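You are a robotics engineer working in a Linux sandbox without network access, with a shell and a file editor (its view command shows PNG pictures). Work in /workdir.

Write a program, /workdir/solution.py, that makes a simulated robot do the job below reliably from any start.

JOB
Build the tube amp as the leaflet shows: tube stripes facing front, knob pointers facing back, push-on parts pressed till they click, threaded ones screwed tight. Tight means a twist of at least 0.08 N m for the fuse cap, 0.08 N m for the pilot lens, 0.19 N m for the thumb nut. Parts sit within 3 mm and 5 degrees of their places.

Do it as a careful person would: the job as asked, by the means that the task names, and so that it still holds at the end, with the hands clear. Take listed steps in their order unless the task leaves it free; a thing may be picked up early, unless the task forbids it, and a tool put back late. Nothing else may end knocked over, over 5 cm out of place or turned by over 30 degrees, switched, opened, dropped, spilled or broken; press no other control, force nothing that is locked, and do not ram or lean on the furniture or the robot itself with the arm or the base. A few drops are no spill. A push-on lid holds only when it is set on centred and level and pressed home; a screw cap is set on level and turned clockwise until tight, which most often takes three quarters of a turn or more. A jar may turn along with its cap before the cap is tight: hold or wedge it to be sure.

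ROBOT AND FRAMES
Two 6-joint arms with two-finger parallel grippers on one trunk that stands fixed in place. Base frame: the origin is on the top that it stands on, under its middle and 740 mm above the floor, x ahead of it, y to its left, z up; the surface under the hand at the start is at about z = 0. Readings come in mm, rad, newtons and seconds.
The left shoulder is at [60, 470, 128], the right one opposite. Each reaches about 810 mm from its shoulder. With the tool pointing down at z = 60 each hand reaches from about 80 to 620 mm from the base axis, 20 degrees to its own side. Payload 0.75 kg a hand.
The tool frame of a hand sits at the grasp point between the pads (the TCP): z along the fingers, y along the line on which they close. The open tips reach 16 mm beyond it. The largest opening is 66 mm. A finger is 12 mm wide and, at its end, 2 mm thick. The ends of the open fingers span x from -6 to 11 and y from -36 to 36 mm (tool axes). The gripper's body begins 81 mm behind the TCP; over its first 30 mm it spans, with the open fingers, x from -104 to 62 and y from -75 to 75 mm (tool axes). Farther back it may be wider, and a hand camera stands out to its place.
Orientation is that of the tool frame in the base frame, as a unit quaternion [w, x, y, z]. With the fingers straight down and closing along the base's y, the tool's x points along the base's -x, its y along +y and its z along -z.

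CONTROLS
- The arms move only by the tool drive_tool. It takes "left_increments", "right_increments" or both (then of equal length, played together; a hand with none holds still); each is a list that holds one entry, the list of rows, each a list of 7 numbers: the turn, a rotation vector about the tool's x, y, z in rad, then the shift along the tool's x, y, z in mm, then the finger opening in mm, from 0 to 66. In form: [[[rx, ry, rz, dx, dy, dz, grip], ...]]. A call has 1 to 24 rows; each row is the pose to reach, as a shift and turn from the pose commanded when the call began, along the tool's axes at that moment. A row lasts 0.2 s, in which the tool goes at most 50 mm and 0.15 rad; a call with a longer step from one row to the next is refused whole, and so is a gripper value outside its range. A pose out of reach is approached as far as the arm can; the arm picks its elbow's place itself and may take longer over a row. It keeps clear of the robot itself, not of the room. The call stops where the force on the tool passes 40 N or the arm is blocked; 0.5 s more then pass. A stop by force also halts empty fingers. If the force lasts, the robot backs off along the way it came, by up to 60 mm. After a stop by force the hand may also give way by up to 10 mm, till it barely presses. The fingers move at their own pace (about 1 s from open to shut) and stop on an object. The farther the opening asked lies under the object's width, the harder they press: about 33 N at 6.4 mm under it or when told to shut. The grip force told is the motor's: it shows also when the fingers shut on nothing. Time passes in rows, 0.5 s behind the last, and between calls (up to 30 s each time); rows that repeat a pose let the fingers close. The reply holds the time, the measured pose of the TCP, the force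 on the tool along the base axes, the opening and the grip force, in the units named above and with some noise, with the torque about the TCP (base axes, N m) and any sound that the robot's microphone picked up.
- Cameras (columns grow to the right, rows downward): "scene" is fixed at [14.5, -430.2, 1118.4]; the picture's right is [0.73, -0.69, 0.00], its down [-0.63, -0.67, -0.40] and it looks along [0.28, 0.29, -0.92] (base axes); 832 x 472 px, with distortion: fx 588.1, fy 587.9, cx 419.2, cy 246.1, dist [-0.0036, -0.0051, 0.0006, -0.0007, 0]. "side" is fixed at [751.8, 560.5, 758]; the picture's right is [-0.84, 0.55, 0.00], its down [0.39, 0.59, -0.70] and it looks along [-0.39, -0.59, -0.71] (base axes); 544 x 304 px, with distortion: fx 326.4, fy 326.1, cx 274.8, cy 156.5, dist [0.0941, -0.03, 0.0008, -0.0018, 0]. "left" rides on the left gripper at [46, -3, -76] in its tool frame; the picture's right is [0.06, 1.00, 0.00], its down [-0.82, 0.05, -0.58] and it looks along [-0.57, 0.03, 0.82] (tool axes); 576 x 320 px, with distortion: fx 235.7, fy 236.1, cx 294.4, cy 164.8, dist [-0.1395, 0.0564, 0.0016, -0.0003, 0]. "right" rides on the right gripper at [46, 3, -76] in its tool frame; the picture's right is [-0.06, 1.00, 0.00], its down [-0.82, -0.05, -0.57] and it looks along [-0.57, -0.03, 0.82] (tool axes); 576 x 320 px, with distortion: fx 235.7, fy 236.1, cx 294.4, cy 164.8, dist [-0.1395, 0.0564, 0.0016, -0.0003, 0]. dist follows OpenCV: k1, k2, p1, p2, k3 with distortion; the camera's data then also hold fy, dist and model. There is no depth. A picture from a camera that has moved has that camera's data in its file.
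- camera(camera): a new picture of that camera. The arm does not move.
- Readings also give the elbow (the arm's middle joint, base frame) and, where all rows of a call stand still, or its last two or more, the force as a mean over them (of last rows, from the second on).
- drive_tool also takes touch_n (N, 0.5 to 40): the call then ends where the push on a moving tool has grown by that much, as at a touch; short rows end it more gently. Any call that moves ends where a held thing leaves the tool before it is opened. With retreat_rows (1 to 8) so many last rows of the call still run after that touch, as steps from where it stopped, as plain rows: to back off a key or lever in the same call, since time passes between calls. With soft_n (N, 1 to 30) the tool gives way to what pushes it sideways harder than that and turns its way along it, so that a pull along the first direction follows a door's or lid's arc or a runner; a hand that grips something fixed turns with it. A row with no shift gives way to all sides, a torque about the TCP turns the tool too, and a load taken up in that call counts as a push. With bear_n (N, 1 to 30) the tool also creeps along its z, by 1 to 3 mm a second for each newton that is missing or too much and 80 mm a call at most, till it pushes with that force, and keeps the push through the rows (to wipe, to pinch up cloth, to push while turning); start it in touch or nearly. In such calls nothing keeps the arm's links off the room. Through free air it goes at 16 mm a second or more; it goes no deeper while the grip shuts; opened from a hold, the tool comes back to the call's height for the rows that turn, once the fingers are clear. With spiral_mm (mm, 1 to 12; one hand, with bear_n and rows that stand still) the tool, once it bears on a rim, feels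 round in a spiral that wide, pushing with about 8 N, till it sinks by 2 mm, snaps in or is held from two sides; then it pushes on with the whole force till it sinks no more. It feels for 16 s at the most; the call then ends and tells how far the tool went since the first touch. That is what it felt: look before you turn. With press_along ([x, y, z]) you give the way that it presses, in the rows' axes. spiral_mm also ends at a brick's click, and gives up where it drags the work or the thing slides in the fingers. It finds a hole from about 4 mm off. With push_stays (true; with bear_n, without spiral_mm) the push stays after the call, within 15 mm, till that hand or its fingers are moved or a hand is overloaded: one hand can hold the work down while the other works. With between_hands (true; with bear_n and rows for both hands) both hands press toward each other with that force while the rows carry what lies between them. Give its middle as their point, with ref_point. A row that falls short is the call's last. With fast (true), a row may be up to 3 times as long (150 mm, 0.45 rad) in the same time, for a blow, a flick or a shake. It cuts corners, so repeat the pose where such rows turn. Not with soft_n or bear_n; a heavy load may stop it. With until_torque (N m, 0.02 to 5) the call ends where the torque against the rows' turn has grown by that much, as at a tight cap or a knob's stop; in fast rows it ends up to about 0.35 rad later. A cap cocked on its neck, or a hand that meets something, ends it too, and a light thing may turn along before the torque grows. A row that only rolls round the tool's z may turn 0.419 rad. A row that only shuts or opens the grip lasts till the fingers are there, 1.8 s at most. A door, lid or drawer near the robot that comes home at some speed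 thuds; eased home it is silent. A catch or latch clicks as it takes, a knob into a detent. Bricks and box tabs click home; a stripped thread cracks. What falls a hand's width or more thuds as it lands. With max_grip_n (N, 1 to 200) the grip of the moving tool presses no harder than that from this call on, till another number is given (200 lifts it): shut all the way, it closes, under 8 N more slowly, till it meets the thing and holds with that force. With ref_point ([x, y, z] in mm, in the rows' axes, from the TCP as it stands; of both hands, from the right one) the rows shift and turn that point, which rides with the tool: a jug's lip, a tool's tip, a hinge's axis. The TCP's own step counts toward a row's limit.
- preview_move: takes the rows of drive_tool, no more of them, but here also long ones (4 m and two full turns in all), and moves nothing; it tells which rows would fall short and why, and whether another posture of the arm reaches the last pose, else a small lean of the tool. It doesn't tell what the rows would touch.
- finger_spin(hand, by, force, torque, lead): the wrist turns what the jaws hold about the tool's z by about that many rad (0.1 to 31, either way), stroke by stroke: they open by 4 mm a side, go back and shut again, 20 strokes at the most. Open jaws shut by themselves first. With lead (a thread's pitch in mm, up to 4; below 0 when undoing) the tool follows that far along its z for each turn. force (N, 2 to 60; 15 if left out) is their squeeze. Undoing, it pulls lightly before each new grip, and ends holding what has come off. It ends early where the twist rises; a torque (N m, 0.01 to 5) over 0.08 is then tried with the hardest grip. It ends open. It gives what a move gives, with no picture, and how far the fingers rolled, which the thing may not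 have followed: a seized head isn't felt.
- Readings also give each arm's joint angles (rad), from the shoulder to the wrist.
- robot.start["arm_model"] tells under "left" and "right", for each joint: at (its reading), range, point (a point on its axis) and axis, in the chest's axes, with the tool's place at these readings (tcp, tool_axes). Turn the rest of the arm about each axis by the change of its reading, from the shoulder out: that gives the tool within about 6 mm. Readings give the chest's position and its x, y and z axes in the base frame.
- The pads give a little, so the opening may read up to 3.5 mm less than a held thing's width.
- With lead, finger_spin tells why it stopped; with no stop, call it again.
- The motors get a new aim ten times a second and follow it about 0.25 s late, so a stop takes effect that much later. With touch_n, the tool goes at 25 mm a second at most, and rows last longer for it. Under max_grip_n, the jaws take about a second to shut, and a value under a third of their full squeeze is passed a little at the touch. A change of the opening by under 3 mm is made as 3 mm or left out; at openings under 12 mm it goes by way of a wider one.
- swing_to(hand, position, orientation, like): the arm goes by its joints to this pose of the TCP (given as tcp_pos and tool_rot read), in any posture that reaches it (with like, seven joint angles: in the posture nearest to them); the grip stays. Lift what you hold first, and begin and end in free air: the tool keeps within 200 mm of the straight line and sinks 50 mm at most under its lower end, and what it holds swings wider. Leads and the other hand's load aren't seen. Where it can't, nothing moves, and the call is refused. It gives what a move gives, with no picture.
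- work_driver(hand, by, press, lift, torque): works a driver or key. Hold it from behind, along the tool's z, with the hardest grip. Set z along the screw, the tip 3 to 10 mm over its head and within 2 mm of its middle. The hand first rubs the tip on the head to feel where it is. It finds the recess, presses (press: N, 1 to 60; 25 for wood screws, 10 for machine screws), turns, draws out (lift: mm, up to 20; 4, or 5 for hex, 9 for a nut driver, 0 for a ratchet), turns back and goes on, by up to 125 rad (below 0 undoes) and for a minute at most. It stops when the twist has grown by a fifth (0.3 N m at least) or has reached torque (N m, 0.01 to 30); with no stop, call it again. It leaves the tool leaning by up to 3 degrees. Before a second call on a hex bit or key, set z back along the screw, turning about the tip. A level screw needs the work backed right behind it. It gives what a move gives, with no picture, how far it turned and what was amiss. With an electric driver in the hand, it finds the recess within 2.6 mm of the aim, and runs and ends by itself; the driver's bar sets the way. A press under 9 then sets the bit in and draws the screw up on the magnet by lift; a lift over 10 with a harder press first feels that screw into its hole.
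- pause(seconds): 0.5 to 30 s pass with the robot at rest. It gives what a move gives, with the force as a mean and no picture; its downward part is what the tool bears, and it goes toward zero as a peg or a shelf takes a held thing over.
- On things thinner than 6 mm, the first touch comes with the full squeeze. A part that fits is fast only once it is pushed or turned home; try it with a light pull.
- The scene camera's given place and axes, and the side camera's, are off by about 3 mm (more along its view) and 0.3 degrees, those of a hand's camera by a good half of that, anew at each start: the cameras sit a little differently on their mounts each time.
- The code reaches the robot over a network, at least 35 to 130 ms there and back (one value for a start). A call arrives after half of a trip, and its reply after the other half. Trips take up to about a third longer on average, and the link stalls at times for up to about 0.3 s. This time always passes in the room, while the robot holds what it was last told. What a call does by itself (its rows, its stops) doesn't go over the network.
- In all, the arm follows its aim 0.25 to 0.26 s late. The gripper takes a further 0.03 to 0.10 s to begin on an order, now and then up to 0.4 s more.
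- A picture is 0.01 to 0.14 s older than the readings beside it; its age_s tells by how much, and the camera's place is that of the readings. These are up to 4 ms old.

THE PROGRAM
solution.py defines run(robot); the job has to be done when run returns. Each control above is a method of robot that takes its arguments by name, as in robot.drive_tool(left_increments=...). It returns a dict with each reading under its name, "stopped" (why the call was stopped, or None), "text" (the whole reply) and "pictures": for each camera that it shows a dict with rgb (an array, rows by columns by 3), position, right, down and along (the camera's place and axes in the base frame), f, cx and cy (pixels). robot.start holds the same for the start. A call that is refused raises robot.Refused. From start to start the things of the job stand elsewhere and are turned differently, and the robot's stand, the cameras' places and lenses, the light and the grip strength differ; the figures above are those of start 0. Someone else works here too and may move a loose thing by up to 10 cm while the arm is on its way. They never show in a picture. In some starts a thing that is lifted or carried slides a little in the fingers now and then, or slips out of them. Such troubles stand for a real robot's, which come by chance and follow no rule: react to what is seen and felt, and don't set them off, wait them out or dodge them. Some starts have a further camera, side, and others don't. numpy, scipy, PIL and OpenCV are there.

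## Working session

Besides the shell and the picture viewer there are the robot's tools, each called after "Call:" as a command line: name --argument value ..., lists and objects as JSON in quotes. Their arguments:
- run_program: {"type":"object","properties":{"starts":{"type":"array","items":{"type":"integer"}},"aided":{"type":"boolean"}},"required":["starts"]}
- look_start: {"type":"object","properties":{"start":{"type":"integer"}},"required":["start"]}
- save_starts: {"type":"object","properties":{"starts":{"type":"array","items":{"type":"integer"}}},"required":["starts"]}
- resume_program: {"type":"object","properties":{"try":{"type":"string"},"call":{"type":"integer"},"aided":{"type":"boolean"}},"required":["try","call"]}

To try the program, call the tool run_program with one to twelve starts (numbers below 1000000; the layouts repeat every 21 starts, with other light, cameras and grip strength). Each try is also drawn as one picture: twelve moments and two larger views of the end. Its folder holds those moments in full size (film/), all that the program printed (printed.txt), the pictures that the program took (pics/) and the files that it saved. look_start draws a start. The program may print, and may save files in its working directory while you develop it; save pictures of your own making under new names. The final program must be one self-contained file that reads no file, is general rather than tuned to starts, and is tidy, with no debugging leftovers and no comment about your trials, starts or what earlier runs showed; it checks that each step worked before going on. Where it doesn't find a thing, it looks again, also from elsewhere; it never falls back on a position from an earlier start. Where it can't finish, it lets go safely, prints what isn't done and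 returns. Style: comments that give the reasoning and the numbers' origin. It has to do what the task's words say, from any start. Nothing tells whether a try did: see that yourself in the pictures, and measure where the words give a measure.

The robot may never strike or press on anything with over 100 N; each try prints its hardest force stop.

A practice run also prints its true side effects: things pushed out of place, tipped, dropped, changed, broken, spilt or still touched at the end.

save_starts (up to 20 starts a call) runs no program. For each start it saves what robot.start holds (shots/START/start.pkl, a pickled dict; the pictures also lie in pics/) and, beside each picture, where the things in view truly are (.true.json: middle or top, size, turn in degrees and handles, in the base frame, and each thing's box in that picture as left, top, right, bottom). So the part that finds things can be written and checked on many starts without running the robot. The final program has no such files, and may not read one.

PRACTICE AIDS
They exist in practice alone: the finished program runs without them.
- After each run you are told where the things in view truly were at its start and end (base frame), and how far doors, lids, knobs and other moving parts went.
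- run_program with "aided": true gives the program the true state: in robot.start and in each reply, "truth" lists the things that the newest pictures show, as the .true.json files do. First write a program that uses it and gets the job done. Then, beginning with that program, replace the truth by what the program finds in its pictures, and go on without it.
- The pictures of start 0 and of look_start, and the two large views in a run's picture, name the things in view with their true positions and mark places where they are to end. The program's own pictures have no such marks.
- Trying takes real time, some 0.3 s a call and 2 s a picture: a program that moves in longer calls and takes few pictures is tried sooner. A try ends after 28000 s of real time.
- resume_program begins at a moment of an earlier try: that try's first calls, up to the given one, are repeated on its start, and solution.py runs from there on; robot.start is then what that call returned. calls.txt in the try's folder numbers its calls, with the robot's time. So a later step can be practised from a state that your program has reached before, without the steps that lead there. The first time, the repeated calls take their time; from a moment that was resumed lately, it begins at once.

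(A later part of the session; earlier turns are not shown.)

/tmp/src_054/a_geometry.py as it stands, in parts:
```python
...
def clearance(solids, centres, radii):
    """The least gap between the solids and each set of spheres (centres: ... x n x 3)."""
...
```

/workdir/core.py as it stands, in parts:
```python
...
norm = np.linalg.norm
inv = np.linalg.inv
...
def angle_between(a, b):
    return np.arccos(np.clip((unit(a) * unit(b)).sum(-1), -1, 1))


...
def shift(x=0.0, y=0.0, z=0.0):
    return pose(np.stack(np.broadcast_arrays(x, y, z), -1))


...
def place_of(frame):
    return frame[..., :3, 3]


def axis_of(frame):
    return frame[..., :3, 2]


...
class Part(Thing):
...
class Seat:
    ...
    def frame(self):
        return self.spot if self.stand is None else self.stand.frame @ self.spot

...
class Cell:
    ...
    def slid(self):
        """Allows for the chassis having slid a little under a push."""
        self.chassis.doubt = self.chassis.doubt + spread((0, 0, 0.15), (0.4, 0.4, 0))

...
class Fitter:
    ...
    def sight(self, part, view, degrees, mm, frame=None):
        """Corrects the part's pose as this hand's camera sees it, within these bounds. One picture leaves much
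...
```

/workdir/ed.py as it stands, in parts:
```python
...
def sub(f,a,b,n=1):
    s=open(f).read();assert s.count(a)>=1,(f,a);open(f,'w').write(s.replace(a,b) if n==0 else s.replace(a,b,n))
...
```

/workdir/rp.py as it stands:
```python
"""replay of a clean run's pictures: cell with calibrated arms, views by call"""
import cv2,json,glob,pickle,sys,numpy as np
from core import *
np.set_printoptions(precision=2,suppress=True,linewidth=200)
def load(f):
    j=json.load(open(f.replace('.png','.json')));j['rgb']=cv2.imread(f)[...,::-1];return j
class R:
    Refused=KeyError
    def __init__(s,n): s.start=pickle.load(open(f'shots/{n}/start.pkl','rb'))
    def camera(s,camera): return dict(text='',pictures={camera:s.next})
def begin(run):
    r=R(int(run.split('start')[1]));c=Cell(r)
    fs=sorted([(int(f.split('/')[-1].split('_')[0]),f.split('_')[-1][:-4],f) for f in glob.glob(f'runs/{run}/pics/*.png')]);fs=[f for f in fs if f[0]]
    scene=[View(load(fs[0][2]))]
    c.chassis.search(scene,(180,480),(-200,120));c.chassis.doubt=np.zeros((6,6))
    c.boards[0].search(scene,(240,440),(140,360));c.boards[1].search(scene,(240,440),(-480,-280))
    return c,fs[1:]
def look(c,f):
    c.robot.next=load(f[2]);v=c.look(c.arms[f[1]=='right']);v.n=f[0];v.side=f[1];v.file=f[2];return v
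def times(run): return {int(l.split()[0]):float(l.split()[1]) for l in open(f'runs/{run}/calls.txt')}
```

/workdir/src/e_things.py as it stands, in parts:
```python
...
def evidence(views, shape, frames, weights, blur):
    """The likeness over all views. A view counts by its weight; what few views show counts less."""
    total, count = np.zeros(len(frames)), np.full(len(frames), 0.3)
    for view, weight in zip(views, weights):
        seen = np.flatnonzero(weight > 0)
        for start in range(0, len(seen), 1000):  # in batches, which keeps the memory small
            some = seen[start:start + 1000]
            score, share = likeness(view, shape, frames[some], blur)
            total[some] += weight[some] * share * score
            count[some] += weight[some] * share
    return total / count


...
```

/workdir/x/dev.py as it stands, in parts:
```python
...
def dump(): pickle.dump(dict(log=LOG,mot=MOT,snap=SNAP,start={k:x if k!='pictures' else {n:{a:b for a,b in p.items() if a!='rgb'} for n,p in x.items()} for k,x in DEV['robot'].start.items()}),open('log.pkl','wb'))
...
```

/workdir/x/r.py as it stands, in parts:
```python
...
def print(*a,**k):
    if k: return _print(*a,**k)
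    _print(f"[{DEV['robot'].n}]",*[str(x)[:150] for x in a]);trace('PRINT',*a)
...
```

```bash
cd /workdir && cat src/f_cell.py | sed -n 1,473p
```

```text
# ------------------------------------------------------------------------------------------------
# The work cell: what stands where, and ways through it
# ------------------------------------------------------------------------------------------------

TABLE = box((-150, 900), (-900, 900), (-100, 0))
# The table's top as the scene camera shows it, and the stretch of it on which the arms work well.
TOP_X, TOP_Y = (-70, 700), (-665, 560)
FIELD_X, FIELD_Y = (80, 580), (-580, 505)
HALVES = ((10, np.inf), (-np.inf, -10))  # the left arm's share of y and the right arm's
TALLEST = 110  # no loose part is higher: a tube in its ring reaches 103


def rod(start, end, radius):
    middle = aligned(pose(np.add(start, end) / 2), np.subtract(end, start))
    return Solid(middle, np.array([radius, radius, norm(np.subtract(end, start)) / 2]), True)


class Cell:
    def __init__(self, robot):
        self.robot, self.ear = robot, Ear()
        self.arms = [Arm(robot, side, self.ear) for side in ("left", "right")]
        self.random = np.random.default_rng(1)
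        # The trunk is a pole that rises from the origin and leans back by 0.3; each arm stands on a foot under its shoulder.
        # All are taken as wide as the robot itself keeps its arms off them.
        self.furniture = [TABLE, cylinder(0, 0, (0, 90), 55), rod((0, 0, 0), (-240, 0, 800), 52)]
        self.furniture += [cylinder(*arm.shoulder[:2], zs, radius) for arm in self.arms for zs, radius in (((0, 90), 120), ((0, 130), 92))]
        self.chassis = Stand(CHASSIS, [CHASSIS_BODY, *CHASSIS_FITTINGS])
        self.boards = [Stand(TUBE_BOARD, [BOARD_BODY, *TUBE_BOARD_FITTINGS]), Stand(KNOB_BOARD, [BOARD_BODY, *KNOB_BOARD_FITTINGS])]
        self.leaflet = Stand(LEAFLET, [LEAFLET_BODY])
        self.seats, self.parts = chassis_seats(self.chassis), []
        self.unseen = [box(FIELD_X, FIELD_Y, (0, STUD_TOP)), box((480, 700), (-660, -170), (0, 300))]  # may hold things not yet found
        self.last_seen = {}  # by kind, where a missing part last was
        self.mistakes = []  # kind and place of what looked like a part only from afar

    def things(self, but=()):
        """The solids of all that stands on the table."""
        return [solid for thing in [self.chassis, *self.boards, self.leaflet, *self.parts] if thing not in but for solid in thing.solids()]

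    def loose_solids(self, but=()):
        return [solid for part in self.parts if not part.seat and part not in but for solid in part.solids()]

    def solids(self, arm, but=()):
        """All that this arm must keep clear of."""
        other = self.other(arm)
        joints = [place_of(frame) for frame in joint_frames(other.shoulder, other.joints)]
        links = [rod(joints[1], joints[2], 50), rod(joints[2], joints[4], 50), box((-105, 65), (-78, 78), (-230, TIP)).moved(other.tool)]
        return self.furniture + links + self.things([*but, arm.part])

    def gaps(self, arm, joints, opening, solids, load=None):
        """The least gap between the solids and the arm, its hand and its load (spheres in tool axes)."""
        spheres = hand_spheres(opening) if load is None else np.vstack([hand_spheres(opening), load])
        links, radii = arm_spheres(arm.shoulder, joints)
        return np.minimum(clearance(solids, apply(arm.tool_at(joints), spheres[:, :3]), spheres[:, 3]),
                          clearance(solids, links[..., 4:, :], radii[4:]))

    def route(self, arm, goal):
        """Joint angles, a row apart, on a free way to the goal. Ways grow from both ends, first upward and then
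        at random, till two of them can be joined."""
        ends, solids = np.array([arm.joints, goal]), self.solids(arm)
        opening, load = (arm.width, arm.part.load) if arm.part else (max(arm.opening, arm.width), None)
        outline = BODY_SPHERES[:, :3] if load is None else np.vstack([BODY_SPHERES, load])[:, :3]
        end_gaps = [(group, self.gaps(arm, ends, opening, group, load)) for group in (solids, self.unseen)]

        def leg(start, end):
            """Steps that move no part of the hand by much more than 12 mm."""
            points = apply(arm.tool_at(np.linspace(start, end, 13)), np.vstack([outline, TIP * Z]))
            return np.linspace(start, end, int(norm(np.diff(points, axis=0), axis=-1).max()) + 2)[1:]

        def free(start, end, boldness):
            """The hand strays some 10 mm from a fast path; near the ends it may be as close to things as it is there."""
            path = leg(start, end)
            allowance = 0.2 * (1 - boldness) * norm(place_of(arm.tool_at(path))[:, None] - place_of(arm.tool_at(ends)), axis=-1) - 1.5
            return all(np.all(self.gaps(arm, path, opening, group, load) >= np.minimum((gaps + allowance).min(1), 20 - 10 * boldness))
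                       for group, gaps in end_gaps)

        def raised(joints, height):
            """The tool that much higher, or if that is out of reach, the wrist drawn in with its angles kept."""
            out = arm.joints_for(shift(z=height) @ arm.tool_at(joints))
            if joint_slack(out) > 0 and np.abs(out - joints).max() < 0.8:
                return out
            return np.clip(joints + height / 400 * np.array([0, -1, 0, 0, np.cos(joints[3]), 0]), JOINT_LOW, JOINT_HIGH)

        def stops():
            trees = [[[end]] for end in ends]
            if free(*ends, 0):
                return ends
            for n in range(400):
                tree, others, boldness = trees[n % 2], trees[1 - n % 2], min(n / 150, 1)
                if n < 8:
                    way, stop = tree[-1], raised(tree[-1][-1], 45)
                else:
                    way = tree[self.random.integers(len(tree))]
                    stop = raised(way[-1], self.random.uniform(0, 80)) + self.random.normal(0, self.random.uniform(0.02, 0.4), 6)
                if joint_slack(stop) >= 0 and free(way[-1], stop, boldness):
                    tree.append(way + [stop])
                    for other in sorted(others, key=lambda other: norm(other[-1] - stop))[:4]:
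                        if free(stop, other[-1], boldness):
                            return (tree[-1] + other[::-1])[::1 - 2 * (n % 2)]
            raise Trouble(f"no free way for the {arm.side} arm")

        way = stops()
        path = np.vstack([leg(start, end) for start, end in zip(way, way[1:])])
        # Three steps make a row in the open, one near things.
        row = np.cumsum(1 / np.clip(self.gaps(arm, path, opening, solids, load) // 8, 1, 3) + 1e-6).astype(int)
        return path[np.r_[np.diff(row, prepend=0)[:-1] > 0, True]]

    def travel(self, arm, joints):
        stopped = arm.follow(self.route(arm, joints), rest=1)
        if stopped:
            raise Trouble(f"the {arm.side} arm was stopped on its way: {stopped}")

    def other(self, arm):
        return self.arms[1 - self.arms.index(arm)]

    def park(self, arm):
        """Beside its own foot an arm is out of the other's way and out of the scene camera's view of the table."""
        joints = arm.joints_for(shift(200, np.sign(arm.shoulder[1]) * 560, 300) @ HAND_DOWN)
        if np.abs(joints - arm.joints).max() > 0.15:
            self.travel(arm, joints)

    def viewpoints(self, arm, targets, distances, tilts, count=150):
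        """Free postures that aim the hand's camera at one of the targets, from a distance and at an angle from
        straight above within these bounds. Gives their joint angles and camera poses."""
        n, random = 8000, self.random
        about = turn(Z, random.uniform(0, 2 * np.pi, n))
        cameras = about @ turn(Y, rad(random.uniform(*tilts, n))) @ turn(Z, random.uniform(0, 2 * np.pi, n)) @ HAND_DOWN
        aim = cameras[:, :3, :3] @ unit(np.array([0, -0.25, 1]))  # the fingers cover part of the picture's lower half
        cameras[:, :3, 3] = random.choice(np.reshape(targets, (-1, 3)), n) - aim * random.uniform(*distances, (n, 1))
        joints = arm.joints_for(cameras @ inv(arm.mount))
        keep = np.flatnonzero(joint_slack(joints) > 0.03)[:3 * count]
        if len(keep):
            keep = keep[self.gaps(arm, joints[keep], arm.opening, self.solids(arm) + self.unseen) >= 18][:count]
        return joints[keep], cameras[keep]

    def look_from_best(self, arm, joints, merits):
        """Takes a picture from the posture of the highest merit, less a little for the way there."""
        for i in np.argsort(0.1 * np.abs(joints - arm.joints).max(1) - merits)[:8]:
            try:
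                self.travel(arm, joints[i])
                return self.look(arm)
            except Trouble:
                continue
        raise Trouble(f"the {arm.side} arm finds no place to look from")

    def look(self, arm):
        """A picture by the hand's camera. Where it shows the chassis, that tells the arm's errors and
        how far the chassis has slid: a Kalman update of both."""
        view, chassis = arm.picture(), self.chassis
        if arm.part:
            arm.part.move(arm.tool @ arm.part.hold)

        def seen_through_errors():
            """The twist of the chassis that the picture would show for each error and each slide."""
            lever = carried(place_of(chassis.frame) - place_of(arm.tool @ arm.mount))
            return np.hstack([-lever @ arm.error_slopes(), np.eye(6)]), lever

        slopes, lever = seen_through_errors()
        doubt, unmodelled = block_diag(arm.doubt, chassis.doubt), lever @ VIEW_ERROR @ lever.T
        prior = slopes @ doubt @ slopes.T + unmodelled
        found = fit(view, CHASSIS, chassis.frame, 2 * prior, self.things()[1:])
        # Right fits hit 60 to 90 percent of the marks, wrong ones under 40.
        view.tracked = found is not None and found.hits >= 40 and found.share >= 0.5
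        if view.tracked:
            seen, noise = found.alone(chassis.frame, 2 * prior)
            noise += unmodelled + spread((0.25, 0.25, 0.05), 0.15)  # a model error, as for all things
            seen, errors, frame, change = inv(view.frame) @ nudged(chassis.frame, seen), arm.errors, chassis.frame, np.zeros(24)
            for _ in range(2):
                slopes, _ = seen_through_errors()
                gain = doubt @ slopes.T @ inv(slopes @ doubt @ slopes.T + noise)
                change = gain @ (twist_between(chassis.frame, arm.tool @ arm.mount @ seen) + slopes @ change)
                arm.errors, chassis.frame = errors + change[:18], nudged(frame, change[18:])
            doubt = (np.eye(24) - gain @ slopes) @ doubt
            arm.doubt, chassis.doubt = doubt[:18, :18], doubt[18:, 18:]
            arm.locate(view)
            for part in self.parts:
                if part is arm.part:
                    part.move(arm.tool @ part.hold)
                elif part.seat:
                    part.move(chassis.frame @ inv(frame) @ part.frame)
        return view

    def slid(self):
        """Allows for the chassis having slid a little under a push."""
        self.chassis.doubt = self.chassis.doubt + spread((0, 0, 0.15), (0.4, 0.4, 0))

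    def calibrate(self, arm):
        """Looks at the chassis from the postures that tell most about the arm's errors. Gives the views."""
        targets = apply(self.chassis.frame, grid((-120, 120), (-70, 40), 10).reshape(-1, 3) + PLATE * Z)
        joints, _ = self.viewpoints(arm, targets, (170, 300), (0, 50))
        views = []
        while sum(view.tracked for view in views) < 7:  # after seven the next view is foreseen within 0.5 mm
            if len(views) > 14:
                raise Trouble(f"the {arm.side} camera does not make out the chassis")
            news = [np.linalg.slogdet(np.eye(6) + inv(4 * VIEW_ERROR) @ slopes @ arm.doubt @ slopes.T)[1]
                    for slopes in map(arm.error_slopes, joints)]
            views.append(self.look_from_best(arm, joints, 0.4 * np.array(news)))
            joints = joints[np.abs(joints - arm.joints).max(1) > 0.15]
        return views

    def survey(self, arm, xs, ys, earlier=()):
        """Takes pictures till the table within these bounds has been seen three times from near, as far as the arm can."""
        def sighted(camera):
            """Marks the points that lie in the picture's upper part or between the fingers."""
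            x, y, z = np.moveaxis((points - camera[..., None, :3, 3]) @ camera[..., :3, :3], -1, 0)
            steep = camera[..., None, 2, 3] > 0.62 * np.sqrt(x * x + y * y + z * z)
            return steep & (z < 380) & (y > -0.62 * z) & (np.abs(x) < 1.1 * z) & ((y < -0.12 * z) | (y < 0.6 * z) & (np.abs(x) < 0.25 * z))

        points = self.places(xs, ys)[::5, ::5].reshape(-1, 3)
        points = points[clearance(self.obstacles(self.parts), points[:, None] + 10 * Z, 0) > 0]
        joints, cameras = self.viewpoints(arm, points, (210, 310), (0, 35), 300)
        sights, views = sighted(cameras), []
        wanted = np.maximum(3 * sights.any(0) - sum(sighted(view.frame) for view in earlier), 0)
        while len(views) < 15 and len(joints) and (wanted > 0).mean() > 0.04 and (sights * wanted).any():
            merits = (sights * wanted ** 2).sum(1)
            views.append(self.look_from_best(arm, joints, 3 * merits / merits.max()))
            wanted = np.maximum(wanted - sighted(views[-1].frame), 0)
            fresh = norm(place_of(cameras) - views[-1].eye, axis=1) > 70
            joints, cameras, sights = joints[fresh], cameras[fresh], sights[fresh]
        return views

    def scene_views(self):
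        for arm in self.arms:
            self.park(arm)
        return [View(self.ear.listen(self.robot.camera(camera="scene"))["pictures"]["scene"])]

    def get_to_know(self):
        """Finds chassis and boards in the scene camera's picture, learns the arms' errors and finds the parts."""
        scene = self.scene_views()
        self.chassis.search(scene, (180, 480), (-200, 120))
        self.chassis.doubt = np.zeros((6, 6))  # it defines the world till it is touched
        self.boards[0].search(scene, (240, 440), (140, 360))
        self.boards[1].search(scene, (240, 440), (-480, -280))
        self.unseen[0] = box(FIELD_X, FIELD_Y, (0, TALLEST))
        views = []
        for arm, half in zip(self.arms, HALVES):
            fresh = self.calibrate(arm) + self.survey(arm, FIELD_X, np.clip(FIELD_Y, *half))
            self.park(arm)
            for view in fresh:
                arm.locate(view)
            views += fresh
        self.leaflet.search([view for view in views if view.eye[1] < -150], (460, 580), (-480, -340), (-16, 17))
        self.find_parts(KINDS.values(), views, FIELD_X, FIELD_Y)
        self.unseen = []
        lens = KINDS["pilot lens"]  # if it hides its dome, the fuse cap may have been taken for it
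        if not all(self.inspect(part) for part in list(self.parts) if part.kind is lens):
            self.look_for(lens)

    def follow_stands(self):
        """Finds out by the scene camera whether someone has moved the chassis or a board, with all that is on it."""
        scene = self.scene_views()
        for stand in (self.chassis, *self.boards):
            (x, y, _), yaw, moved = place_of(stand.frame), np.degrees(yaw_of(stand.frame)), Stand(stand.shape, stand.body)
            stayed = moved.search(scene, (x - 4, x + 4), (y - 4, y + 4), (yaw, yaw + 1))
            if moved.search(scene, (x - 112, x + 112), (y - 112, y + 112), (yaw - 40, yaw + 41)) > 1.3 * stayed:
                for part in self.parts:
                    if stand.covers(part.core):
                        part.move(moved.frame @ inv(stand.frame) @ part.frame)
                stand.frame, stand.doubt = moved.frame, moved.doubt

    def missing(self, kind):
        return kind.count - sum(part.kind is kind for part in self.parts)

    def look_for(self, kind):
        """Surveys ever more of the table till no part of this kind is missing: first round the place where one was last seen."""
        areas, views, place = [(FIELD_X, FIELD_Y), (TOP_X, TOP_Y)], [], self.last_seen.get(kind)
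        if place is not None:  # it may have been moved by 100 mm, or have rolled
            areas.insert(0, (np.clip(place[0] + [-130, 130], *TOP_X), np.clip(place[1] + [-130, 130], *TOP_Y)))
        for xs, ys in areas:
            if not self.missing(kind):
                break
            known = self.unseen
            self.unseen = known + [box(xs, ys, (0, TALLEST))]
            try:
                for arm, half in zip(self.arms, HALVES):
                    if np.ptp(np.clip(ys, *half)) > 10:
                        self.park(self.other(arm))
                        views += self.survey(arm, xs, np.clip(ys, *half), views)
            finally:
                self.unseen = known
            for _ in range(3):
                for part in self.find_parts([kind], views, xs, ys) if views and self.missing(kind) else ():
                    self.inspect(part)
        for part in list(self.parts):  # it may be listed as something else
            if self.missing(kind) and not part.sure and part in self.parts:
                self.inspect(part)
        if not self.missing(kind):
            self.last_seen.pop(kind, None)

    def floors(self, points):
        """The places under these points on which something may rest."""
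        places = points * [1.0, 1, 0]
        for stand in (*self.boards, self.chassis):
            places[stand.covers(places), 2] = 2 * stand.body[0].half[2]
        return places

    def places(self, xs, ys):
        return self.floors(grid(xs, ys, 4))

    def rings(self, kind):
        """The seats in which the boards hold parts of this kind."""
        tubes, knobs = self.boards
        rings = {"small tube": (tubes, SMALL_RINGS, 10.5, 6), "power tube": (tubes, BIG_RINGS, 10, 14), "rectifier": (tubes, BIG_RINGS, 10, 14),
                 "fuse cap": (knobs, [FUSE_RING], 8.7, 21), "pilot lens": (knobs, [LENS_RING], 9, 7), "guard": (knobs, [(0, -60)], 20, 0)}
        board, places, height, depth = rings.get(kind.name, (None, [], 0, 0))
        return [Seat(kind, board, shift(*at, height), (depth,) * (depth > 0), 2) for at in places]

    def sockets(self, kind):
        """All seats in which a loose part of this kind may stand."""
        return self.rings(kind) + [seat for seat in self.seats if seat.kind is kind and not seat.fast]

    def obstacles(self, but=()):
        """The solids in which no part can be: all but the tops that it may rest on."""
        fittings = [solid for board in self.boards for solid in board.solids()[1:]]
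        return self.furniture[1:] + fittings + self.things([*but, *self.boards])

    def find_parts(self, kinds, views, xs, ys):
        """Adds the parts of these kinds that are missing from the list, as far as the views show them within the bounds. Gives them."""
        for stand in (*self.boards, self.leaflet):
            for view in views:
                if norm(view.eye - place_of(stand.frame)) < 450:
                    stand.refine(view, self.things([stand]))
        places, known = self.places(xs, ys), len(self.parts)
        weights = view_weights(views, places + 15 * Z, self.things())

        def plausibility(kind, frame):
            """Parts are laid out on their board, and what has proved a mistake is tried again only for want of anything better."""
            core = apply(frame, [kind.core * Z])[0]
            astray = self.boards[kind.board].solids()[0].distance(core) > 130
            return 0.75 ** astray * 0.6 ** sum(kind is mistaken and norm(place - core) < 15 for mistaken, place in self.mistakes)

        for kind in filter(self.missing, kinds):
            homes = [seat for seat in self.sockets(kind) if seat.part or seat not in self.seats]
            found = seek(kind, views, places, weights, self.furniture + self.things(), homes, [seat.frame for seat in homes], self.random)
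            for score, frame in sorted(found, key=lambda find: -find[0] * plausibility(kind, find[1])):
                if self.missing(kind) and score > 0.25 and kind.fits_among(self.loose_solids(), frame, 5):
                    self.parts.append(Part(kind, frame))
        return self.parts[known:]

    def look_closely(self, arm, part, earlier):
        """A picture of the part from near, from another side than the earlier ones and so that its ends and mark show."""
        joints, cameras = self.viewpoints(arm, part.core, (125, 190), (0, 66))
        eyes, others = place_of(cameras), [solid for solid in self.things([part]) if solid.half.min() > 5]

        def shown(points, cameras):
            hidden = [np.any([solid.hides(points, eye, 3) for solid in others], 0) for eye in place_of(cameras)]
            return arm.would_show(cameras, points) & ~np.array(hidden, bool).reshape(len(cameras), len(points))

        def mark_shown(cameras):
            """For each camera and each spin of the part: how squarely the mark would show, from 0 to 1."""
            frames = part.frame @ turn(Z, rad(np.arange(0, 360, 15)))
            middles = apply(frames, [part.kind.shape.mark[:, :3].mean(0)])[:, 0]
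            square = np.clip(3 * part.kind.shape.facing_mark(apply(inv(frames), place_of(cameras))).T - 1.1, 0, 1)
            return square * shown(middles, cameras) * (middles[:, 2] > part.core[2] - 45)

        sights = unit(eyes - part.core)
        apart = np.min([angle_between(sights, view.eye - part.core) for view in earlier] + [np.full(len(eyes), rad(55))], 0)
        slant = np.abs(np.sin(2 * angle_between(sights, axis_of(part.frame))))
        whole = shown(apply(part.frame, np.r_[part.kind.spheres[:, :3], [part.kind.core * Z]]), cameras).mean(1)
        # Only its end faces tell which way round a can lies, and at a grazing angle each of them is a mirror.
        ends = apply(part.frame, np.outer([0, part.kind.height], Z))
        square = np.clip(unit(eyes[:, None] - ends) @ axis_of(part.frame) * [-1, 1] / 0.6, 0, 1) * shown(ends, cameras)
        merits = 2 * apart + slant + 4 * whole + 2 * square.max(1) - norm(eyes - part.core, axis=1) / 150
        if isinstance(part.shape, Marked):
            merits += 5 * mark_shown(cameras)[:, 0]
        elif part.kind.marked:
            searched = mark_shown(np.reshape([view.frame for view in earlier], (-1, 4, 4))).max(0, initial=0)
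            merits += 10 * np.maximum(mark_shown(cameras) - searched, 0).mean(1)
        view = self.look_from_best(arm, joints, merits)
        for board in self.boards:
            if not part.seat and board.solids()[0].distance(part.core) < 80:
                self.follow_board(board, view)
        return view

    def follow_board(self, board, view, view_doubt=None):
        """A board shifts whenever something on it is taken or touched, in all by 10 mm and more."""
        doubt = board.doubt
        board.doubt = doubt + spread((0, 0, 0.5), (1.5, 1.5, 0))
        if board.refine(view, self.things([board]), view_doubt) is None:
            board.doubt = doubt

    def nearest_arm(self, point):
        return min(self.arms, key=lambda arm: norm(point - arm.shoulder))

    def examine(self, part, views):
        """Finds the part's pose in close views. Gives its likeness plus the share of its edges that are hit, by how much
        it beats every quite different pose, and how clearly its mark shows."""
        kind, others = part.kind, self.things([part])
        places = self.places(*(part.core[:2, None] + [-8, 8]))
        # A loose neighbour that seems to be in its way may itself be wrongly placed.
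        solids = [TABLE] + self.things([other for other in self.parts if not kind.fits_among(other.solids(), part.frame, 3)])
        sockets = self.sockets(kind)
        guesses = [part.frame] + [seat.frame for seat in sockets if norm(place_of(seat.frame) + kind.core * Z - part.core) < 25]
        guesses += [kind.flipped(frame) for frame in guesses if kind.round]
        found = seek(kind, views, places, view_weights(views, places + 15 * Z, others), solids, sockets, guesses, self.random)
        score, frame = found[0]
        rival = max([other for other, way in found if axis_of(way) @ axis_of(frame) < 0.5], default=0)
        part.frame, part.doubt = frame, spread(4, 2)
        share, mark = part.match(views, others)
        return score + share, score - rival, mark

    def inspect(self, part):
        """Takes close pictures till the part's pose is beyond doubt. Says whether it is there, and else drops it from the list."""
        arm = self.nearest_arm(part.core)
        self.park(self.other(arm))
        views = [self.look_closely(arm, part, [])]
        while len(views) < (7 if part.kind.marked else 5):
            views.append(self.look_closely(arm, part, views))
            score, lead, mark = self.examine(part, views)
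            clear = lead > 0.08 and mark > CLEAR_MARK + 0.05 or len(views) > 3 and mark > CLEAR_MARK
            if clear and score > part.kind.clutter + 0.15 or len(views) > 2 and score < 0.8:
                break
        if mark < CLEAR_MARK:
            part.shape = part.kind.shape
        if score < part.kind.clutter:
            self.mistakes.append((part.kind, part.core))
        if self.is_twin(part, views, score):
            return False
        if score < part.kind.clutter:
            self.unseen += part.solids() if score > 0.85 else []  # something may be there all the same
            self.lose(part)
            return False
        if self.is_neighbour(part, views, score):
            self.mistakes.append((part.kind, part.core))
            self.lose(part)
            return False
        part.straighten()
        part.sure = part.checked = True
        return True

    def read_mark(self, part):
        """Takes close pictures of a seated part till its mark shows. Gives how far that is turned from its place, or None."""
        arm, views = self.nearest_arm(apply(part.seat.frame, [(0, -150, 100)])[0]), []  # a stripe shows only from the front
        self.park(self.other(arm))
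        while len(views) < 4:
            views.append(self.look_closely(arm, part, views))
            expected, part.frame, part.doubt = part.frame, part.seat.frame, spread(0.7, 0.7)
            if part.match(views, self.things([part]))[1] > CLEAR_MARK and len(views) > 1:
                return yaw_of(inv(part.seat.frame) @ part.frame)
            if not part.oriented:
                part.frame, part.shape = expected, Marked(part.kind.shape)
        return None

    def is_twin(self, part, views, score):
        """Whether the close views show the part's twin rather than itself. If so, it changes names with one of that kind."""
        kind = KINDS.get(part.kind.twin)
        if not kind or part.sure or sum(other.sure for other in self.parts if other.kind is kind) == kind.count:
            return False
        twin, index = part.taken_for(kind), self.parts.index(part)
        self.parts[index] = twin
        twin.sure = self.examine(twin, views)[0] > max(score, kind.clutter)
        if not twin.sure:
            self.parts[index] = part
        elif self.missing(kind) < 0:
            index = next(i for i, other in enumerate(self.parts) if other.kind is kind and not other.sure)
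            self.parts[index] = self.parts[index].taken_for(part.kind)
        return twin.sure

    def is_neighbour(self, part, views, score):
        """Whether another listed part fills its place and fits the close views better."""
        def in_way(other):
            return not other.seat and not part.kind.fits_among(other.solids(), part.frame, 4)

        listed = self.parts
        self.parts = [other for other in listed if other is not part]  # or it would hide the other one
        better = not part.sure and any(in_way(other) and self.examine(other, views)[0] > score and in_way(other) for other in self.parts)
        self.parts = listed
        return better

    def lose(self, part):
        self.parts.remove(part)
        part.seat = None
        if part.sure or part.kind not in self.last_seen:
            self.last_seen[part.kind] = part.core
```

```bash
cd /workdir && grep -n "def clearance" -A22 src/*.py; grep -n "class Solid" -A50 src/a_geometry.py; cat runs/055_start261/printed.txt | tail -30; sed -n 1375,1420p runs/055_start261/calls.txt | cut -c1-260
```

```text
src/a_geometry.py:160:def clearance(solids, centres, radii):
src/a_geometry.py-161-    """The least gap between the solids and each set of spheres (centres: ... x n x 3)."""
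src/a_geometry.py-162-    radii = np.broadcast_to(radii, centres.shape[-2])
src/a_geometry.py-163-    sets = centres.reshape(-1, len(radii), 3)
src/a_geometry.py-164-    gaps = np.full(len(sets), 25.0)  # larger gaps all count the same
src/a_geometry.py-165-    low, high = (sets - radii[:, None]).min(1), (sets + radii[:, None]).max(1)
src/a_geometry.py-166-    for solid in solids:
src/a_geometry.py-167-        reach = np.abs(solid.frame[:3, :3]) @ solid.half
src/a_geometry.py-168-        near = np.maximum(low - place_of(solid.frame) - reach, place_of(solid.frame) - reach - high).max(1) < np.maximum(gaps, 0)
src/a_geometry.py-169-        if near.any():
src/a_geometry.py-170-            gaps[near] = np.minimum(gaps[near], (solid.distance(sets[near]) - radii).min(1))
src/a_geometry.py-171-    return gaps.reshape(centres.shape[:-2])
src/a_geometry.py-172-
117:class Solid:
118-    """A box, or a cylinder along its z, centred on its frame."""
119-    frame: np.ndarray
120-    half: np.ndarray
121-    round: bool = False
122-
123-    def moved(self, frame):
124-        return Solid(frame @ self.frame, self.half, self.round)
125-
126-    def local(self, points):
127-        return (points - place_of(self.frame)) @ self.frame[:3, :3]
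128-
129-    def distance(self, points):
130-        """Signed distance of the points from the surface."""
131-        p = np.abs(self.local(points))
132-        if self.round:
133-            over = np.stack([np.hypot(p[..., 0], p[..., 1]), p[..., 2]], -1) - self.half[1:]
134-        else:
135-            over = p - self.half
136-        return norm(np.maximum(over, 0), axis=-1) + np.minimum(over.max(-1), 0)
137-
138-    def hides(self, points, eye, grow=0.0):
139-        """Whether the line of sight from the eye passes through the solid before it reaches each point."""
140-        start, half = self.local(eye), self.half + grow
141-        ray = self.local(points) - start + 1e-9
142-        ends = np.stack([(-half - start) / ray, (half - start) / ray])
143-        enter, leave = ends.min(0).max(-1), ends.max(0).min(-1)
144-        if self.round:
145-            a, b = (ray[..., :2] ** 2).sum(-1), ray[..., :2] @ start[:2]
146-            root = np.sqrt(np.maximum(b * b - a * (start[:2] @ start[:2] - half[0] ** 2), 0))
147-            enter, leave = np.maximum(enter, (-b - root) / a), np.minimum(leave, (-b + root) / a)
148-        return (enter < leave) & (leave > 0) & ((1 - enter) * norm(ray, axis=-1) > 1.5 + 3 * max(grow, 0))
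149-
150-
151-def box(xs, ys, zs):
152-    spans = np.array([xs, ys, zs], float)
153-    return Solid(pose(spans.mean(1)), np.abs(spans[:, 1] - spans[:, 0]) / 2)
154-
155-
156-def cylinder(x, y, zs, radius):
157-    return Solid(shift(x, y, np.mean(zs)), np.array([radius, radius, abs(zs[1] - zs[0]) / 2]), True)
158-
159-
160-def clearance(solids, centres, radii):
161-    """The least gap between the solids and each set of spheres (centres: ... x n x 3)."""
162-    radii = np.broadcast_to(radii, centres.shape[-2])
163-    sets = centres.reshape(-1, len(radii), 3)
164-    gaps = np.full(len(sets), 25.0)  # larger gaps all count the same
165-    low, high = (sets - radii[:, None]).min(1), (sets + radii[:, None]).max(1)
166-    for solid in solids:
167-        reach = np.abs(solid.frame[:3, :3]) @ solid.half
Trouble: a knob is not where it seemed to be.
Trouble: the rectifier faces the wrong way.
Trouble: the right arm was stopped: stopped in row 4 (right hand): the held thing left the tool; the commanded pose is now the measured one.
Trouble: the thumb nut does not show under the hand.
Trouble: the fingers find no room at the thumb nut.
Trouble: the fingers find no room at the thumb nut.
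Trouble: the fingers find no room at the thumb nut.
Trouble: the fingers find no room at the thumb nut.
Trouble: the fingers find no room at the thumb nut.
Trouble: the fingers find no room at the thumb nut.
Trouble: the fingers find no room at the thumb nut.
Trouble: the right arm finds no place to look from.
Trouble: the fingers find no room at the thumb nut.
Trouble: the right arm finds no place to look from.
Stopped: the thumb nut can't be fitted.
Not done: thumb nut
1375 3022.9 s drive_tool
1376 3024.7 s drive_tool
1377 3026.1 s drive_tool
1378 3028.2 s drive_tool
1379 3028.4 s camera
1380 3032.4 s drive_tool
1381 3032.5 s camera
1382 3067.1 s drive_tool
1383 3068.2 s drive_tool
1384 3070.6 s drive_tool
1385 3072.6 s drive_tool
1386 3073.7 s drive_tool
1387 3075.5 s drive_tool
1388 3076.7 s drive_tool
1389 3079.3 s drive_tool
1390 3079.4 s camera
1391 3084.2 s drive_tool
1392 3087.3 s drive_tool
1393 3087.4 s camera
1394 3092.8 s drive_tool
1395 3097.5 s drive_tool
1396 3098.3 s drive_tool
1397 3098.4 s camera
1398 3103.8 s drive_tool
1399 3103.9 s camera
1400 3138.5 s drive_tool
1401 3141.6 s drive_tool
1402 3141.7 s camera
1403 3148.3 s drive_tool
1404 3152.9 s drive_tool
1405 3157.5 s drive_tool
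1406 3158.5 s drive_tool
1407 3158.7 s camera
1408 3163.6 s drive_tool
1409 3168.3 s drive_tool
1410 3172.9 s drive_tool
1411 3173.0 s camera
1412 3178.6 s drive_tool
1413 3183.2 s drive_tool
1414 3187.8 s drive_tool
1415 3189.9 s drive_tool
1416 3190.0 s camera
1417 3195.7 s drive_tool
1418 3200.3 s drive_tool
1419 3203.1 s drive_tool
1420 3203.2 s camera
```

```bash
cd /workdir && cat > /tmp/e.py <<'EOF'
import sys; sys.path.insert(0,'/workdir')
from ed import sub
sub('src/a_geometry.py','''    gaps = np.full(len(sets), 25.0)  # larger gaps all count the same
    low, high''','''    if len(sets) > BATCH:
        gaps = [clearance(solids, sets[start:start + BATCH], radii) for start in range(0, len(sets), BATCH)]
        return np.concatenate(gaps).reshape(centres.shape[:-2])
    gaps = np.full(len(sets), 25.0)  # larger gaps all count the same
    low, high''')
sub('src/e_things.py','''        for start in range(0, len(seen), 1000):  # in batches, which keeps the memory small
            some = seen[start:start + 1000]
''','''        for start in range(0, len(seen), BATCH):
            some = seen[start:start + BATCH]
''')
EOF
python3 /tmp/e.py; sed -n 1,40p src/a_geometry.py; cat build.py go.sh
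```

```text
"""Builds the tube amp of the leaflet with two arms.

The chassis, the boards and the parts are found by fitting edge models to the pictures. The hands truly lie
millimetres and degrees from their readings, so each picture that shows the chassis also corrects that arm's model.
Each part is then taken, set down and taken anew if it lies the wrong way, aimed by the hand's camera, and pressed till
it clicks or turned till the twist stops the hand. After any trouble the robot looks again and repeats the step.

Units are mm, rad, N and s. A pose is a 4 x 4 matrix; "world" is the base frame as the cameras see it.
"""
import itertools
from contextlib import suppress
from dataclasses import dataclass

import cv2
import numpy as np
from scipy.linalg import block_diag
from scipy.spatial.transform import Rotation

# ------------------------------------------------------------------------------------------------
# Geometry
# ------------------------------------------------------------------------------------------------

X, Y, Z = np.eye(3)
rad = np.radians
norm = np.linalg.norm
inv = np.linalg.inv


class Trouble(Exception):
    """A step did not work; its caller may try it again in another way."""


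def unit(v):
    return v / np.maximum(norm(v, axis=-1, keepdims=True), 1e-12)


def angle_between(a, b):
    return np.arccos(np.clip((unit(a) * unit(b)).sum(-1), -1, 1))


import sys,glob,re
def core():
    return '\n\n\n'.join(open(f).read().strip('\n') for f in sorted(glob.glob('/workdir/src/*.py')))+'\n'
if __name__=='__main__':
    s=core()
    open('/workdir/core.py','w').write(s)
    for extra in sys.argv[1:]: s+='\n'+open(extra).read()
    open('/workdir/solution.py','w').write(s.rstrip()+'\n')
    compile(s,'solution.py','exec'); print(len(s.splitlines()),'lines')
#!/bin/bash
# go.sh "RESUME" "TODO" [extra]
printf "\nRESUME=$1\nTODO=$2\n" > x/cfg.py; python3 build.py x/dev.py x/cfg.py x/r.py $3
```

```bash
cd /workdir && cat /tmp/t149.log; python3 - <<'EOF'
import glob
L=[l.split() for l in open('runs/055_start261/calls.txt')]
cams=[(int(l[0]),float(l[1])) for l in L if l[3]=='camera']
pics=sorted(int(f.split('/')[-1].split('_')[0]) for f in glob.glob('runs/055_start261/pics/*.png'))
pics=[p for p in pics if p]
print(len(cams),len(pics),L[-1])
for c,p in zip(cams,pics):
    if 1330<p<1430: print(c,p)
EOF
```

```text
316 316 ['1531', '3743.0', 's', 'camera']
(1269, 2745.0) 1337
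(1272, 2751.9) 1340
(1275, 2760.4) 1343
(1278, 2769.7) 1346
(1287, 2782.2) 1355
(1289, 2787.7) 1357
(1291, 2789.6) 1359
(1293, 2791.5) 1361
(1295, 2795.7) 1363
(1298, 2802.3) 1366
(1301, 2813.2) 1369
(1304, 2823.0) 1372
(1306, 2827.5) 1374
(1308, 2831.2) 1376
(1310, 2837.2) 1378
(1318, 2854.6) 1386
(1320, 2856.4) 1388
(1337, 2902.4) 1405
(1347, 2925.7) 1415
(1350, 2933.8) 1419
(1353, 2942.4) 1422
(1355, 2947.6) 1424
(1357, 2952.8) 1426
(1360, 2961.8) 1429
```

```bash
cd /workdir && sed -n 1306,1350p runs/055_start261/calls.txt; python3 - <<'EOF'
import cv2,numpy as np
ims=[cv2.imread(f'runs/055_start261/pics/{n}_right.png') for n in (1378,1386,1388,1405,1415)]
ims=[cv2.resize(i[40:260,170:420],None,fx=2,fy=2,interpolation=cv2.INTER_CUBIC) for i in ims]
ims.append(np.zeros_like(ims[0]))
cv2.imwrite('/tmp/n261.png',np.vstack([np.hstack(ims[:3]),np.hstack(ims[3:])]))
EOF
cat /tmp/t149.log
```

```text
1306 2827.5 s camera
1307 2831.1 s drive_tool
1308 2831.2 s camera
1309 2837.1 s drive_tool
1310 2837.2 s camera
1311 2838.6 s drive_tool
1312 2840.0 s drive_tool
1313 2841.0 s drive_tool
1314 2842.5 s drive_tool
1315 2847.2 s drive_tool
1316 2851.9 s drive_tool
1317 2854.5 s drive_tool
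1318 2854.6 s camera
1319 2856.3 s drive_tool
1320 2856.4 s camera
1321 2858.0 s drive_tool
1322 2859.2 s drive_tool
1323 2860.4 s drive_tool
1324 2861.7 s drive_tool
1325 2862.9 s drive_tool
1326 2874.3 s drive_tool
1327 2875.7 s drive_tool
1328 2880.4 s drive_tool
1329 2885.0 s drive_tool
1330 2887.4 s drive_tool
1331 2888.3 s drive_tool
1332 2889.7 s drive_tool
1333 2891.2 s drive_tool
1334 2896.0 s drive_tool
1335 2900.7 s drive_tool
1336 2902.3 s drive_tool
1337 2902.4 s camera
1338 2904.0 s drive_tool
1339 2905.4 s drive_tool
1340 2906.5 s drive_tool
1341 2911.8 s drive_tool
1342 2917.6 s drive_tool
1343 2918.4 s drive_tool
1344 2919.4 s drive_tool
1345 2920.9 s drive_tool
1346 2925.6 s drive_tool
1347 2925.7 s camera
1348 2930.9 s drive_tool
1349 2933.6 s drive_tool
1350 2933.8 s camera
import 84 84
begin 143 119
views 34 228 228
leaflet 239 239
   view_weights 243 -> 249 249
   promising 249 -> 264 264
   evidence 264 -> 279 279
```

View /tmp/n261.png

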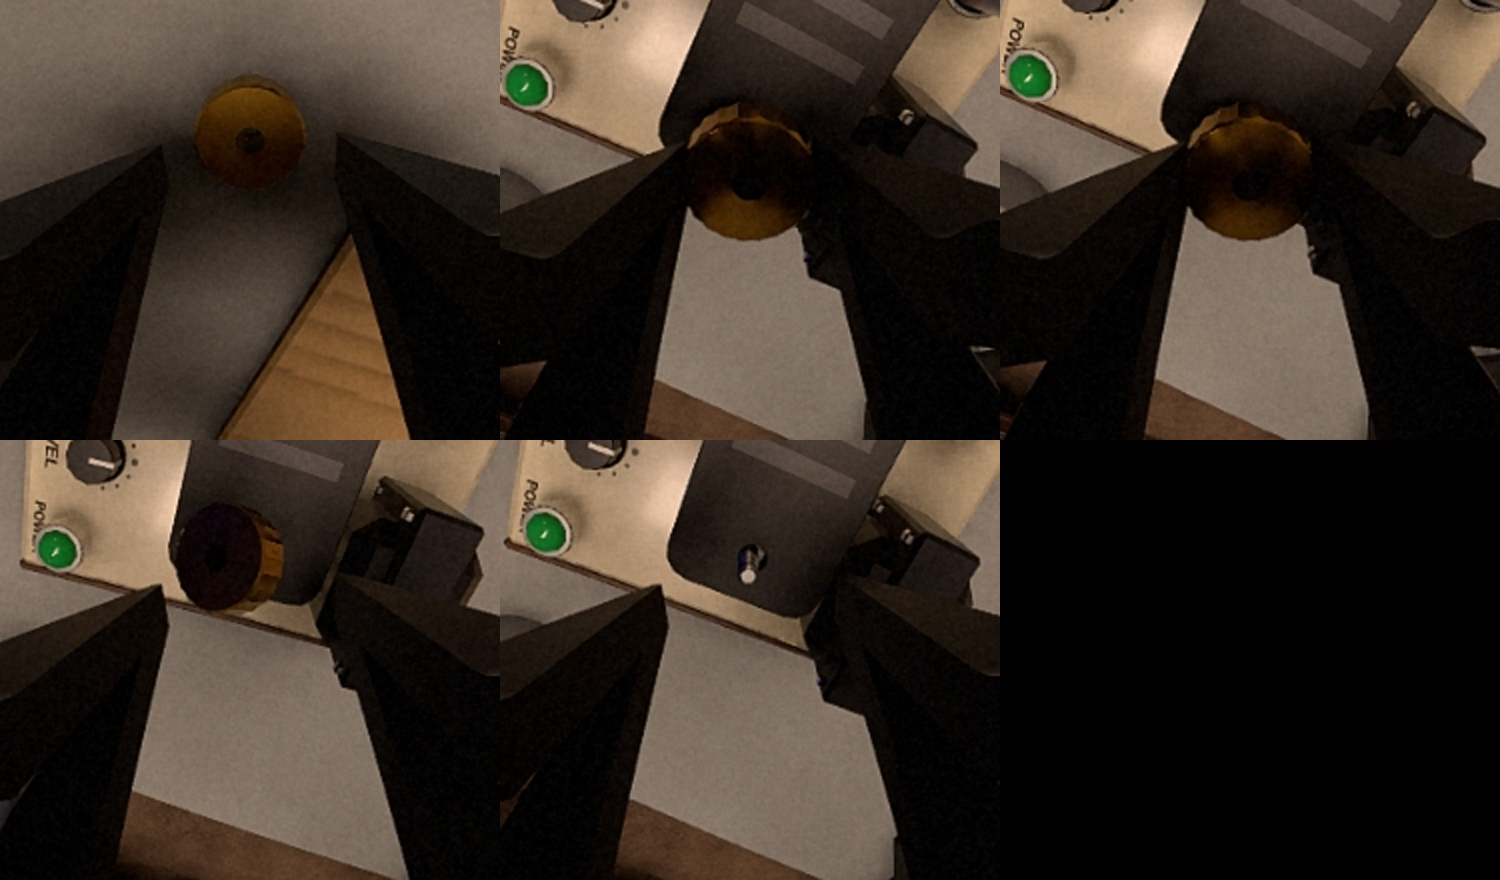

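```bash
cd /workdir && cat > t150.py <<'EOF'
from rp import *
import time
run=sys.argv[1]
c,fs=begin(run)
F=Fitter.__new__(Fitter);F.cell=c
right=[f for f in fs if f[1]=='right']
t=time.time()
keep={}
for f in right:
    if f[0]>1420: break
    if 130<f[0]<1130: continue
    if f[0]>130:
        for _ in range(40 if not keep and f[0]<1140 else 1): c.slid()
    c.arms[1].width=35.6 if f[0]>130 else 66
    v=look(c,f)
    if f[0]>1130: keep[f[0]]=v; print(f[0],v.tracked,end='; ')
print(time.time()-t)
pickle.dump((keep,c.chassis.frame),open('/tmp/k261.pkl','wb'))
for n,v in keep.items():
    for si,seat in enumerate(c.seats[-2:]):
        if np.linalg.norm(v.eye-place_of(seat.frame))>150: continue
        p=Part(seat.kind,seat.frame@shift(z=4));p.doubt=np.zeros((6,6));p.seat=seat
        ok=F.sight(p,v,1,(1.5,1.5,0.5))
        o=inv(seat.frame)@p.frame
        print(n,si,ok,place_of(o),'tilt',round(np.degrees(angle_between(axis_of(o),Z)),1))
EOF
timeout 200 python3 t150.py 055_start261; cat /tmp/t149.log; grep -n "STUD_TOP" src/d_shapes.py; grep -n "thumb nut" src/d_shapes.py
```

```text
1139 False; 1149 False; 1159 False; 1169 False; 1181 False; 1191 False; 1201 False; 1211 False; 1224 False; 1234 False; 1245 False; 1255 False; 1265 False; 1275 False; 1286 False; 1296 False; 1307 False; 1319 False; 1329 False; 1337 False; 1340 False; 1343 False; 1346 False; 1357 True; 1359 False; 1361 False; 1363 False; 1366 True; 1369 False; 1372 False; 1374 False; 1376 False; 1378 False; 1386 True; 1388 True; 1405 True; 1415 True; 6.830726146697998
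1139 0 True [-0.96 -0.66  4.31] tilt 0.9
1149 0 True [-0.74 -0.76  4.33] tilt 0.9
1159 0 True [-0.74 -0.57  4.29] tilt 1.0
1169 0 True [-0.79 -0.43  4.22] tilt 0.9
1181 0 True [-0.7  -0.47  4.11] tilt 0.6
1191 0 True [-0.74  0.15  4.03] tilt 0.6
1201 0 True [-0.84  0.07  4.04] tilt 0.7
1211 0 True [-0.92  0.35  3.99] tilt 0.7
1224 0 True [-0.81  0.48  3.96] tilt 1.0
1234 0 True [-0.7   0.91  3.92] tilt 1.1
1245 0 True [-0.66  0.88  3.83] tilt 0.8
1255 0 True [-0.62  1.38  3.74] tilt 0.9
1265 0 True [-0.77  1.16  3.7 ] tilt 0.7
1275 0 True [-0.6   1.82  3.58] tilt 1.0
1286 0 True [-0.9   1.69  3.61] tilt 0.8
1296 0 True [-0.14  2.1   3.5 ] tilt 1.0
1307 0 True [-0.65  2.18  3.45] tilt 0.9
1319 0 True [-0.65  2.45  3.42] tilt 1.0
1329 0 True [0.17 2.97 3.26] tilt 0.9
1337 0 True [0.92 2.09 3.41] tilt 0.9
1386 1 True [4.36 1.97 4.52] tilt 0.5
1388 1 True [ 1.55 -0.12  4.15] tilt 0.4
1405 1 True [-0.36 -4.8   4.15] tilt 0.4
1415 1 True [-5.09 -9.63 -0.58] tilt 5.7
import 84 84
begin 143 119
views 34 228 228
leaflet 239 239
   view_weights 243 -> 249 249
   promising 249 -> 264 264
   evidence 264 -> 279 279
   evidence 280 -> 288 288
   evidence 288 -> 307 308
   seek 249 -> 307 308
   seek 307 -> 315 316
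   seek 315 -> 370 316
113:POST_TOP, STUD_TOP = 160.0, 180.0
129:    + [cylinder(*at, (PLATE, POST_TOP), 7) for at in POSTS_AT] + [cylinder(*at, (POST_TOP, STUD_TOP), 3) for at in POSTS_AT]
191:    "thumb nut": Turned([(0, 7), (4, 7), (4, 12.8), (14, 12.8)], [(0, 3.1), (0, 7), (4, 12.8), (14, 12.8), (14, 3.1)],
```

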